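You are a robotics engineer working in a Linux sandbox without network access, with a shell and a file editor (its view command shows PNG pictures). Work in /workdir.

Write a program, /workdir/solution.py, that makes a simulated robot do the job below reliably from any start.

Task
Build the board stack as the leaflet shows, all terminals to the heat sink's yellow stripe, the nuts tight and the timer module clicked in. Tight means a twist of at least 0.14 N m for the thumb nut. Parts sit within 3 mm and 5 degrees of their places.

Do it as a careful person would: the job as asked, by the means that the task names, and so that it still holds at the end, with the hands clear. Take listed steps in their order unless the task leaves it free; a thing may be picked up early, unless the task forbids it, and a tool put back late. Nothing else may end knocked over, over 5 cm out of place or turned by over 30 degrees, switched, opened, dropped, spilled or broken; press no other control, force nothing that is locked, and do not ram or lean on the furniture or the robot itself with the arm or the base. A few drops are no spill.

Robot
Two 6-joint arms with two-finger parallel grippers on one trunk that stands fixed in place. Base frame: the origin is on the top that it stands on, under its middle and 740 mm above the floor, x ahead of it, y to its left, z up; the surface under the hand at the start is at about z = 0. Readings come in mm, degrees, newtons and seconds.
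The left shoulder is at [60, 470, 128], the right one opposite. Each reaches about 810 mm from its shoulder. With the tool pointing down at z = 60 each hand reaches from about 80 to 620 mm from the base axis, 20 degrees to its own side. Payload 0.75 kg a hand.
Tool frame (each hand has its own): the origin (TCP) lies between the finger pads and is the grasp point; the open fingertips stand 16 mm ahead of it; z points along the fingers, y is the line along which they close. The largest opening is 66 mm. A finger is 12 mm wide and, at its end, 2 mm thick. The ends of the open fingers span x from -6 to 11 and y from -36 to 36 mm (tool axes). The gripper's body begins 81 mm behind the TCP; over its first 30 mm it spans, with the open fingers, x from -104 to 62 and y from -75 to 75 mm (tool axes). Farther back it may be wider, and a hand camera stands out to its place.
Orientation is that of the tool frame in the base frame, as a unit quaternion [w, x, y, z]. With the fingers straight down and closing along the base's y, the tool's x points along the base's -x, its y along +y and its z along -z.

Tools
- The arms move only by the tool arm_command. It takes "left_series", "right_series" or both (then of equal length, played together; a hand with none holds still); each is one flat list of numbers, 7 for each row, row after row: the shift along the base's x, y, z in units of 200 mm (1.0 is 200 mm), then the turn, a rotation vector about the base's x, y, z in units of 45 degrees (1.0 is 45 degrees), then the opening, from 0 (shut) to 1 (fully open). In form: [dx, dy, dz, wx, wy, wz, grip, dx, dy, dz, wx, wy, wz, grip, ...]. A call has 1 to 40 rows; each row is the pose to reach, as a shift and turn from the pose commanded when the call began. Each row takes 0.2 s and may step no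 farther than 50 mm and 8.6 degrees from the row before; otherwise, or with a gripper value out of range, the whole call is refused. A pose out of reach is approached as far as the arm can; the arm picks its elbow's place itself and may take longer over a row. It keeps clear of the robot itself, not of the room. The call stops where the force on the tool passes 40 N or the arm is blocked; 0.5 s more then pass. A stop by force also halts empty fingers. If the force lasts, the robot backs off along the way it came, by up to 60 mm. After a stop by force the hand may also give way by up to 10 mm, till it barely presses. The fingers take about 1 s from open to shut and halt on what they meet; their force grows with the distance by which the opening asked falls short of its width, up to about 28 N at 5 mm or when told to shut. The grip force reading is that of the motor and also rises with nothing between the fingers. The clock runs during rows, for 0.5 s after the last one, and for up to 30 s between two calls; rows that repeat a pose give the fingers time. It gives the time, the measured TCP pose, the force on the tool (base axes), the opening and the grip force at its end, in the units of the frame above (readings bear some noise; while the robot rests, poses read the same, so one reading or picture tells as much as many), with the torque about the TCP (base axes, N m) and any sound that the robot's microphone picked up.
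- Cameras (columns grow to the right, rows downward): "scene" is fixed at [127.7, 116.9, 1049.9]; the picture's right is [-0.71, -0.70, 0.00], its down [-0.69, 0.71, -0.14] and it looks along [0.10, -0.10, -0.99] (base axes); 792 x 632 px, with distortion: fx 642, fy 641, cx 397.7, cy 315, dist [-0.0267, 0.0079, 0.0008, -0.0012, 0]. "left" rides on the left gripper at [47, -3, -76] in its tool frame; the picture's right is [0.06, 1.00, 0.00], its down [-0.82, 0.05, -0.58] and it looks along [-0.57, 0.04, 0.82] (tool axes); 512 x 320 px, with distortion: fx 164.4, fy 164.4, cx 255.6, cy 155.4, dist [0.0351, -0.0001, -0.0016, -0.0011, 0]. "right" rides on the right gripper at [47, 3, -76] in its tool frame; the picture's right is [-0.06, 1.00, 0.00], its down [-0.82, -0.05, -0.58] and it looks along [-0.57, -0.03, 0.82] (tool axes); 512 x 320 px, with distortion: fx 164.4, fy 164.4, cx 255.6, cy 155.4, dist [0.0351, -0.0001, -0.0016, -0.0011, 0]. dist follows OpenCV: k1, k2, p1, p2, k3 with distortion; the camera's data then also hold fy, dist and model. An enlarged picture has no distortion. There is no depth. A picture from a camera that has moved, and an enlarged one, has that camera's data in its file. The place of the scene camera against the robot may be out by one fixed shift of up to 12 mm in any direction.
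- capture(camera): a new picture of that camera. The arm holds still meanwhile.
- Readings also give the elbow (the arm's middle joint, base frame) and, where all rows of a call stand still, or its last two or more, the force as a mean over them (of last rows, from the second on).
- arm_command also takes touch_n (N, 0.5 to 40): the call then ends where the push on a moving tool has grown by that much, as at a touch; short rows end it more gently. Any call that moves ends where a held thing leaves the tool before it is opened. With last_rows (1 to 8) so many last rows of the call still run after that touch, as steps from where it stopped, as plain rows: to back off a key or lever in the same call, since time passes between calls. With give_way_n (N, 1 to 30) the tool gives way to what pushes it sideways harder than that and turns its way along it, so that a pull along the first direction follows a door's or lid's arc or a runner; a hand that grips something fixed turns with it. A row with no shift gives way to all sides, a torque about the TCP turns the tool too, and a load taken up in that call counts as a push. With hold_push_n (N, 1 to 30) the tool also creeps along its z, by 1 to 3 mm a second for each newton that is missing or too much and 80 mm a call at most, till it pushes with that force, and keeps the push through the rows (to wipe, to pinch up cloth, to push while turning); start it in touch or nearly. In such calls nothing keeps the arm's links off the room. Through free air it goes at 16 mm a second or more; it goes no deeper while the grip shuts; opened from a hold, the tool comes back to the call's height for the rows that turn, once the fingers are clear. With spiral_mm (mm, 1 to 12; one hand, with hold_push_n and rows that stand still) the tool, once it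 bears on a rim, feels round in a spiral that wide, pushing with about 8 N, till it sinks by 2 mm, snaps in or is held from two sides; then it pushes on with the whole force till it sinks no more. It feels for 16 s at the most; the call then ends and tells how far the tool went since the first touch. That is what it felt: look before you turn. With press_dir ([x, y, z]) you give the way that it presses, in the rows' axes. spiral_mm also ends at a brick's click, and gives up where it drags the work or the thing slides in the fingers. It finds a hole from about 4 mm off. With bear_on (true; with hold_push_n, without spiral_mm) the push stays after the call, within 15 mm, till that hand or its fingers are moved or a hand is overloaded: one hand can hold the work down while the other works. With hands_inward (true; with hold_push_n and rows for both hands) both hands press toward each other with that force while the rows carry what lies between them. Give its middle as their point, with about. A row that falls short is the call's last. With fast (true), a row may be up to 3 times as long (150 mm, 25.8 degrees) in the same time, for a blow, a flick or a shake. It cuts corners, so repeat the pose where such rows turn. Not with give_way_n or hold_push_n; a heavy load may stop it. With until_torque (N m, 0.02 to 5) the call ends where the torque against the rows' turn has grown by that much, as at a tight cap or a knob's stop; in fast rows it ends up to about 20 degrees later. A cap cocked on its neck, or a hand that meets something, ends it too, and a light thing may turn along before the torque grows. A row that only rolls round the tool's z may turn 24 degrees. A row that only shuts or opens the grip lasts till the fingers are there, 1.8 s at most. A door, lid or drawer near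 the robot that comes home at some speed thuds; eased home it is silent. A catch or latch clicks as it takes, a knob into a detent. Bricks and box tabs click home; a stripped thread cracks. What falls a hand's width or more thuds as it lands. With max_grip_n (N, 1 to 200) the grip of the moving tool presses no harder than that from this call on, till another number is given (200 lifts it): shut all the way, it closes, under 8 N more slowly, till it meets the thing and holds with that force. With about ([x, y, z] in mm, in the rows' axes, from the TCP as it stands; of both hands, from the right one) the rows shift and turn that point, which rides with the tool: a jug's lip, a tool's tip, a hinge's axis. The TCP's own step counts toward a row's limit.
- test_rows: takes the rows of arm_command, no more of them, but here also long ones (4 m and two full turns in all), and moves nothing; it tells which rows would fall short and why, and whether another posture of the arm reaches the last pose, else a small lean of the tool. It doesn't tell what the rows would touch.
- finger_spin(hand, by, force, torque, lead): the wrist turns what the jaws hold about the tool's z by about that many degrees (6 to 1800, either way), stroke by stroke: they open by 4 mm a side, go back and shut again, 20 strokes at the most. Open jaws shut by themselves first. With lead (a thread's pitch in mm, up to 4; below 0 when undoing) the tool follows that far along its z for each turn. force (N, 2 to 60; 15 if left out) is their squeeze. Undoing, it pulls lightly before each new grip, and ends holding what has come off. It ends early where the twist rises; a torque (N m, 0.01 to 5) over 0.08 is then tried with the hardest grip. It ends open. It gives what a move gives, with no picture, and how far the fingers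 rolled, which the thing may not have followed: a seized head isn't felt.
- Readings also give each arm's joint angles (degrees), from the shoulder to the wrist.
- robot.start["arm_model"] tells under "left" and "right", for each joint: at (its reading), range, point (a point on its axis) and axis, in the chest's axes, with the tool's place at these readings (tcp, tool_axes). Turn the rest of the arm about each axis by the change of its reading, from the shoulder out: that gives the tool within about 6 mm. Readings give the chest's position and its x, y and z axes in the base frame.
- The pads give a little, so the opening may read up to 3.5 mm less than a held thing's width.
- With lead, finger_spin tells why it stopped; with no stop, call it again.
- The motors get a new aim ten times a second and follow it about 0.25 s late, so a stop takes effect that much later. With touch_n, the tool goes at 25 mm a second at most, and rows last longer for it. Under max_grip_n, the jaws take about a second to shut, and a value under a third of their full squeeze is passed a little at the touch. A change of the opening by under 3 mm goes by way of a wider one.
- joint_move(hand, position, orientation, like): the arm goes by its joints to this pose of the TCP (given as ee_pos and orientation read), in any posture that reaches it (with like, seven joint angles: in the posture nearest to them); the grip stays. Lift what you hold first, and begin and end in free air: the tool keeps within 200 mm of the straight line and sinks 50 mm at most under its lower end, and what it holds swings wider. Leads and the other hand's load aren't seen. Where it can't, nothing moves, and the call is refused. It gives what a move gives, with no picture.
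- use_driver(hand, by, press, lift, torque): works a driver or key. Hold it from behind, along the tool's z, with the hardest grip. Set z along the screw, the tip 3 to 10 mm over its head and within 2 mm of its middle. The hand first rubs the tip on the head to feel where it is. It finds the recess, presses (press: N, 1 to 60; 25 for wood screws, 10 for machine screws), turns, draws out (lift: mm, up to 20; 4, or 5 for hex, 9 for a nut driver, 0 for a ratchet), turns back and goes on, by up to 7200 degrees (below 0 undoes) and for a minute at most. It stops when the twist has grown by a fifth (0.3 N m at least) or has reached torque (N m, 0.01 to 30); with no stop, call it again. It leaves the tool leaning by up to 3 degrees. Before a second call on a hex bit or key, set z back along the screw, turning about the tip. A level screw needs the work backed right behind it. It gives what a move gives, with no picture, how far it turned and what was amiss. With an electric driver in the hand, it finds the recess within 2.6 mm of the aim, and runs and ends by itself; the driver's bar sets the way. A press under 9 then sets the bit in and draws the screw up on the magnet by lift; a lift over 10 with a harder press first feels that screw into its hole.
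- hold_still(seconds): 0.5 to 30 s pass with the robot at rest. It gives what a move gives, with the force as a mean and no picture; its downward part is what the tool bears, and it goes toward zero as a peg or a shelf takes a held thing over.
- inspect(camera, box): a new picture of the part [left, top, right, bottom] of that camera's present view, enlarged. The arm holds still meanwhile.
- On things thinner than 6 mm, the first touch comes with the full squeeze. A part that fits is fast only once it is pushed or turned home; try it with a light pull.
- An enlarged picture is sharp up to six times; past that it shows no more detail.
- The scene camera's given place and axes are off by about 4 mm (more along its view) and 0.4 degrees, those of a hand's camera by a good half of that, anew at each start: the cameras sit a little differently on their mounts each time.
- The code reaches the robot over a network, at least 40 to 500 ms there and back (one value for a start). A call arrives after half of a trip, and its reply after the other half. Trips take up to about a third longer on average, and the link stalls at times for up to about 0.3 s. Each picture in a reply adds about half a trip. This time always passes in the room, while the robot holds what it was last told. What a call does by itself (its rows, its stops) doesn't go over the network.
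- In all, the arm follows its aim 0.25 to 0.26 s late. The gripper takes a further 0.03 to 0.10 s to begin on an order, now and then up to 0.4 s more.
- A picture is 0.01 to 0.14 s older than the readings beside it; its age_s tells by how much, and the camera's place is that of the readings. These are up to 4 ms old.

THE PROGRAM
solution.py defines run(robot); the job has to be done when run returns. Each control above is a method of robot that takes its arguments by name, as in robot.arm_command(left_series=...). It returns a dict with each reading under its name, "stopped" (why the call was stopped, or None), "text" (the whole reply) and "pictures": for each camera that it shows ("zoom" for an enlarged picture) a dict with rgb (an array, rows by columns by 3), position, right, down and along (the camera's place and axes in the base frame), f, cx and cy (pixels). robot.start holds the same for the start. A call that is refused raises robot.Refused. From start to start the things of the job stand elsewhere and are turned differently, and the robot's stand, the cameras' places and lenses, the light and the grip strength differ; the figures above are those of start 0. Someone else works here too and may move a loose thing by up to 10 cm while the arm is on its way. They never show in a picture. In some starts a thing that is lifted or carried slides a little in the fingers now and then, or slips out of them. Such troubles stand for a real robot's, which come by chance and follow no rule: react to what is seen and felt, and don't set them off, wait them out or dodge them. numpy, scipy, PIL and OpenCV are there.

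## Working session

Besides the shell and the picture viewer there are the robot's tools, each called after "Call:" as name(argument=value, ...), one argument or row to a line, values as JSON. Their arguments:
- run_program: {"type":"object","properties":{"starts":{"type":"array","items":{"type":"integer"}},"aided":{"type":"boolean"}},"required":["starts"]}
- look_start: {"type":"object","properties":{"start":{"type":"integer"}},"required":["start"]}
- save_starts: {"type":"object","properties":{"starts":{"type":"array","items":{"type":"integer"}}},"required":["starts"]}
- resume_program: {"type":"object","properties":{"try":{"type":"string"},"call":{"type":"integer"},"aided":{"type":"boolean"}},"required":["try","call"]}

Start 0 reads:
t: 0.0
left_ee_pos: [323.1, 146.8, 264.4]
left_orientation: [-0.004, 0.0, 1.0, 0.005]
left_ft_force: [0.3, -0.3, -1.0]
left_ft_torque: [-0.02, 0.03, 0.03]
left_finger_gap: 66.0
left_gripper_force: 0.1
left_joint angles: [50.9, 12.9, 0.0, 66.2, 0.0, 101.8, 50.9]
left_elbow: [138.6, 373.2, 407.3]
right_ee_pos: [325.9, -138.4, 220.1]
right_orientation: [-0.004, -0.001, 1.0, -0.005]
right_ft_force: [-0.2, -0.1, 0.1]
right_ft_torque: [0.02, -0.02, 0.03]
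right_finger_gap: 66.0
right_gripper_force: 0.0
right_joint angles: [51.3, 13.5, 0.0, 73.8, 0.0, 93.5, 51.1]
right_elbow: [138.1, -369.4, 406.5]
chest position: [-0.0, -0.3, 127.8]
chest axes: [[1.0, 0.0, 0.0], [0.0, 1.0, 0.0], [0.0, 0.0, 1.0]]
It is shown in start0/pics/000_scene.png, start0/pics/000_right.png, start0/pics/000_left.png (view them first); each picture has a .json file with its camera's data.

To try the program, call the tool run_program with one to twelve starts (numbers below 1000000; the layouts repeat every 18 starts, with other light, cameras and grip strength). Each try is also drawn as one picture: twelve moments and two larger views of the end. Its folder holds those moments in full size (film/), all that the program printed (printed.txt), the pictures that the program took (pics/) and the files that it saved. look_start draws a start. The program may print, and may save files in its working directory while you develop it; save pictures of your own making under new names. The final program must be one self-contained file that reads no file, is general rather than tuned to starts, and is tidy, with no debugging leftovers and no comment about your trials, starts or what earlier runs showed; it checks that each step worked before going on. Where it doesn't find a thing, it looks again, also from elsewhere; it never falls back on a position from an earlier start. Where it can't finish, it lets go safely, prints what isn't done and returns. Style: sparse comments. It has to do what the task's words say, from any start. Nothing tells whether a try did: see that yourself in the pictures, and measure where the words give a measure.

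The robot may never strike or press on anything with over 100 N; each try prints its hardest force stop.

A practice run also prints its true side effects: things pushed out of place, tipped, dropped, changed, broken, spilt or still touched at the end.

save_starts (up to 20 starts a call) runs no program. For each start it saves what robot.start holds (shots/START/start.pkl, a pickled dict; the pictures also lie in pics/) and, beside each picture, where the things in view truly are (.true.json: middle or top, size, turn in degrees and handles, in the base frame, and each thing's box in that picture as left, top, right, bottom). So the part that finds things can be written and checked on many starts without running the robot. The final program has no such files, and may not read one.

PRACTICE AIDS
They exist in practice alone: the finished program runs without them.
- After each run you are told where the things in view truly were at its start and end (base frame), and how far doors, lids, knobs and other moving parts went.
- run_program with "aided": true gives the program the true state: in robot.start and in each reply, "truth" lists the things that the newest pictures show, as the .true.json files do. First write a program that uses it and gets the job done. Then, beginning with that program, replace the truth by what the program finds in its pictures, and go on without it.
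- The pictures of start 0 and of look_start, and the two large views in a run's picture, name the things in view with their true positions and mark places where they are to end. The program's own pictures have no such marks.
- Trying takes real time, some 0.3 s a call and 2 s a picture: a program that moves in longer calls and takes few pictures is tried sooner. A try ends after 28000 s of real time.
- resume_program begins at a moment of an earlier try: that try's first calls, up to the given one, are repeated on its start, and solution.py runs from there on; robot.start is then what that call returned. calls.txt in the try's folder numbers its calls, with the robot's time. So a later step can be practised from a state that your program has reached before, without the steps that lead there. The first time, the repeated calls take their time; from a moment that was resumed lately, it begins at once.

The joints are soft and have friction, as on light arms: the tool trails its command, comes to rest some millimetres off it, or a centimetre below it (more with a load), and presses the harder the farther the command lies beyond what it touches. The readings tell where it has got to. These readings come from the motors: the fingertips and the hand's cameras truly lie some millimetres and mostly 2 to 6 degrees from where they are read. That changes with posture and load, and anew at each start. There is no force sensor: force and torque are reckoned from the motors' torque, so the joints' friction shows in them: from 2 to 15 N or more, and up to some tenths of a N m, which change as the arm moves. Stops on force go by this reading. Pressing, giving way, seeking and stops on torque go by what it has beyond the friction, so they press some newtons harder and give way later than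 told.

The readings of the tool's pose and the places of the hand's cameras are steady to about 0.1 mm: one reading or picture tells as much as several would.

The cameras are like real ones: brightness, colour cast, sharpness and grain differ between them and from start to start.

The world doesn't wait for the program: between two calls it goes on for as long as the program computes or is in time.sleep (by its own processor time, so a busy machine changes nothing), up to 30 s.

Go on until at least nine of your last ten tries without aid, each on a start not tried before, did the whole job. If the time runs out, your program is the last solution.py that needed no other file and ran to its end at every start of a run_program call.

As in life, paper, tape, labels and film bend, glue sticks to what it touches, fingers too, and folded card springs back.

```bash
cd /workdir; ls -laR . | head -60; cat start0/pics/*.json; nproc; python3 -V
```

```text
.:
total 16
drwxr-xr-x  4 agent agent 4096 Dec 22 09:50 .
drwxr-xr-x 22 root  root  4096 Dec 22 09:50 ..
drwxr-xr-x  2 agent agent 4096 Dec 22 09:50 pics
drwxr-xr-x  3 agent agent 4096 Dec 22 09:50 start0

./pics:
total 8
drwxr-xr-x 2 agent agent 4096 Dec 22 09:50 .
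drwxr-xr-x 4 agent agent 4096 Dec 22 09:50 ..

./start0:
total 12
drwxr-xr-x 3 agent agent 4096 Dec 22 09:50 .
drwxr-xr-x 4 agent agent 4096 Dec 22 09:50 ..
drwxr-xr-x 2 agent agent 4096 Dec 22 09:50 pics

./start0/pics:
total 1000
drwxr-xr-x 2 agent agent   4096 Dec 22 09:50 .
drwxr-xr-x 3 agent agent   4096 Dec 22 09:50 ..
-rw-r--r-- 1 agent agent    274 Jan  1  1970 000_left.json
-rw-r--r-- 1 agent agent 212691 Jan  1  1970 000_left.png
-rw-r--r-- 1 agent agent    278 Jan  1  1970 000_right.json
-rw-r--r-- 1 agent agent 196817 Jan  1  1970 000_right.png
-rw-r--r-- 1 agent agent    275 Jan  1  1970 000_scene.json
-rw-r--r-- 1 agent agent 587417 Jan  1  1970 000_scene.png
{"position": [276.9, 143.7, 339.9], "right": [-0.0617, 0.998, 0.0118], "down": [0.8214, 0.0441, 0.5686], "along": [0.5669, 0.0448, -0.8225], "f": 164.4, "cx": 255.6, "cy": 155.4, "fy": 164.4, "dist": [0.0351, -0.0001, -0.0016, -0.0011, 0], "model": "radial", "age_s": 0.025}{"position": [279.6, -134.1, 296.9], "right": [0.0568, 0.9983, -0.0108], "down": [0.8216, -0.0406, 0.5687], "along": [0.5673, -0.0413, -0.8225], "f": 164.4, "cx": 255.6, "cy": 155.4, "fy": 164.4, "dist": [0.0351, -0.0001, -0.0016, -0.0011, 0], "model": "radial", "age_s": 0.023}{"position": [127.7, 116.9, 1049.9], "right": [-0.7134, -0.7007, 0.0], "down": [-0.6935, 0.706, -0.1438], "along": [0.1007, -0.1026, -0.9896], "f": 642.0, "cx": 397.7, "cy": 315.0, "fy": 641.0, "dist": [-0.0267, 0.0079, 0.0008, -0.0012, 0], "model": "radial", "age_s": 0.025}2
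Python 3.13.15
```

View /workdir/start0/pics/000_scene.png

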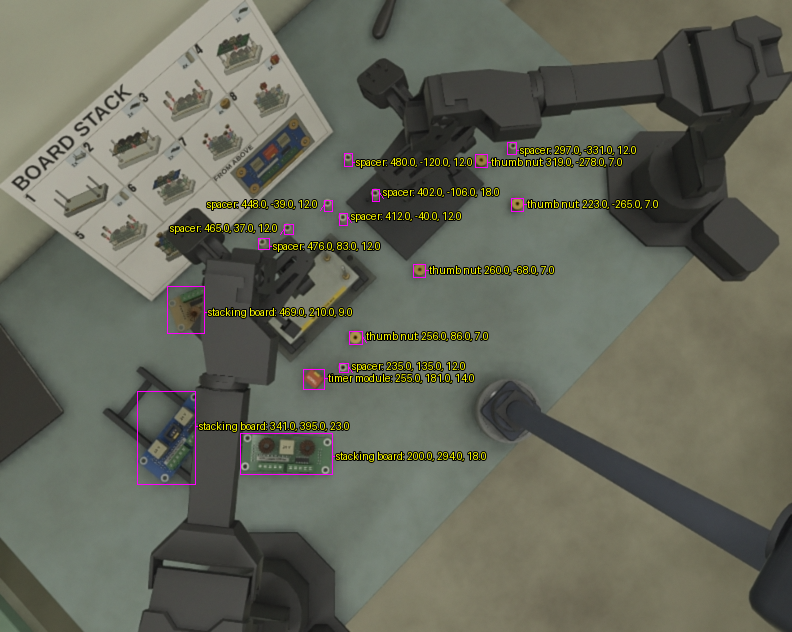

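View /workdir/start0/pics/000_right.png

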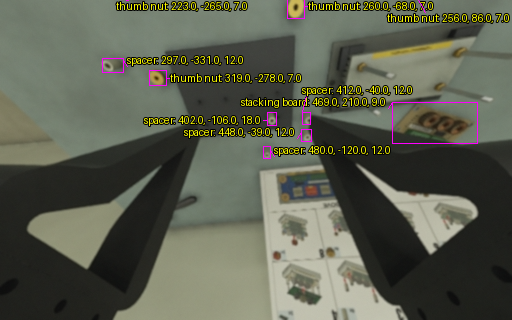

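View /workdir/start0/pics/000_left.png

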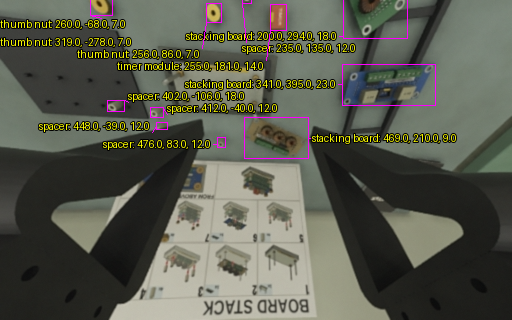

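Call:
save_starts(
  starts=[0,1,2,3,4,5,6,7,8,9,10,11,12,13,14,15,16,17],
)

```text
shots/0: start.pkl, pics/000_scene.true.json, pics/000_right.true.json, pics/000_left.true.json
shots/1: start.pkl, pics/000_scene.true.json, pics/000_right.true.json, pics/000_left.true.json
shots/2: start.pkl, pics/000_scene.true.json, pics/000_right.true.json, pics/000_left.true.json
shots/3: start.pkl, pics/000_scene.true.json, pics/000_right.true.json, pics/000_left.true.json
shots/4: start.pkl, pics/000_scene.true.json, pics/000_right.true.json, pics/000_left.true.json
shots/5: start.pkl, pics/000_scene.true.json, pics/000_right.true.json, pics/000_left.true.json
shots/6: start.pkl, pics/000_scene.true.json, pics/000_right.true.json, pics/000_left.true.json
shots/7: start.pkl, pics/000_scene.true.json, pics/000_right.true.json, pics/000_left.true.json
shots/8: start.pkl, pics/000_scene.true.json, pics/000_right.true.json, pics/000_left.true.json
shots/9: start.pkl, pics/000_scene.true.json, pics/000_right.true.json, pics/000_left.true.json
shots/10: start.pkl, pics/000_scene.true.json, pics/000_right.true.json, pics/000_left.true.json
shots/11: start.pkl, pics/000_scene.true.json, pics/000_right.true.json, pics/000_left.true.json
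shots/12: start.pkl, pics/000_scene.true.json, pics/000_right.true.json, pics/000_left.true.json
shots/13: start.pkl, pics/000_scene.true.json, pics/000_right.true.json, pics/000_left.true.json
shots/14: start.pkl, pics/000_scene.true.json, pics/000_right.true.json, pics/000_left.true.json
shots/15: start.pkl, pics/000_scene.true.json, pics/000_right.true.json, pics/000_left.true.json
shots/16: start.pkl, pics/000_scene.true.json, pics/000_right.true.json, pics/000_left.true.json
shots/17: start.pkl, pics/000_scene.true.json, pics/000_right.true.json, pics/000_left.true.json
```

Call:
look_start(
  start=1,
)

```text
t: 0.0
left_ee_pos: [374.4, 187.7, 220.2]
left_orientation: [-0.004, 0.001, 1.0, 0.004]
left_ft_force: [0.3, 0.6, 0.0]
left_ft_torque: [-0.01, 0.03, -0.01]
left_finger_gap: 65.9
left_gripper_force: 0.1
left_joint angles: [41.9, 13.0, 0.0, 74.5, 0.0, 93.2, 41.8]
left_elbow: [153.0, 386.7, 409.7]
right_ee_pos: [279.2, -76.0, 275.0]
right_orientation: [-0.004, -0.002, 1.0, -0.005]
right_ft_force: [0.2, 0.5, 0.8]
right_ft_torque: [0.01, -0.02, -0.01]
right_finger_gap: 65.8
right_gripper_force: 0.0
right_joint angles: [60.8, 22.0, 0.0, 50.4, 0.2, 108.3, 60.7]
right_elbow: [141.0, -326.2, 383.9]
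chest position: [0.0, -0.0, 128.1]
chest axes: [[1.0, 0.0004, 0.0], [-0.0004, 1.0, 0.0], [0.0, 0.0, 1.0]]
pictures: runs/002_start1/pics/000_scene.png, runs/002_start1/pics/000_right.png, runs/002_start1/pics/000_left.png
```

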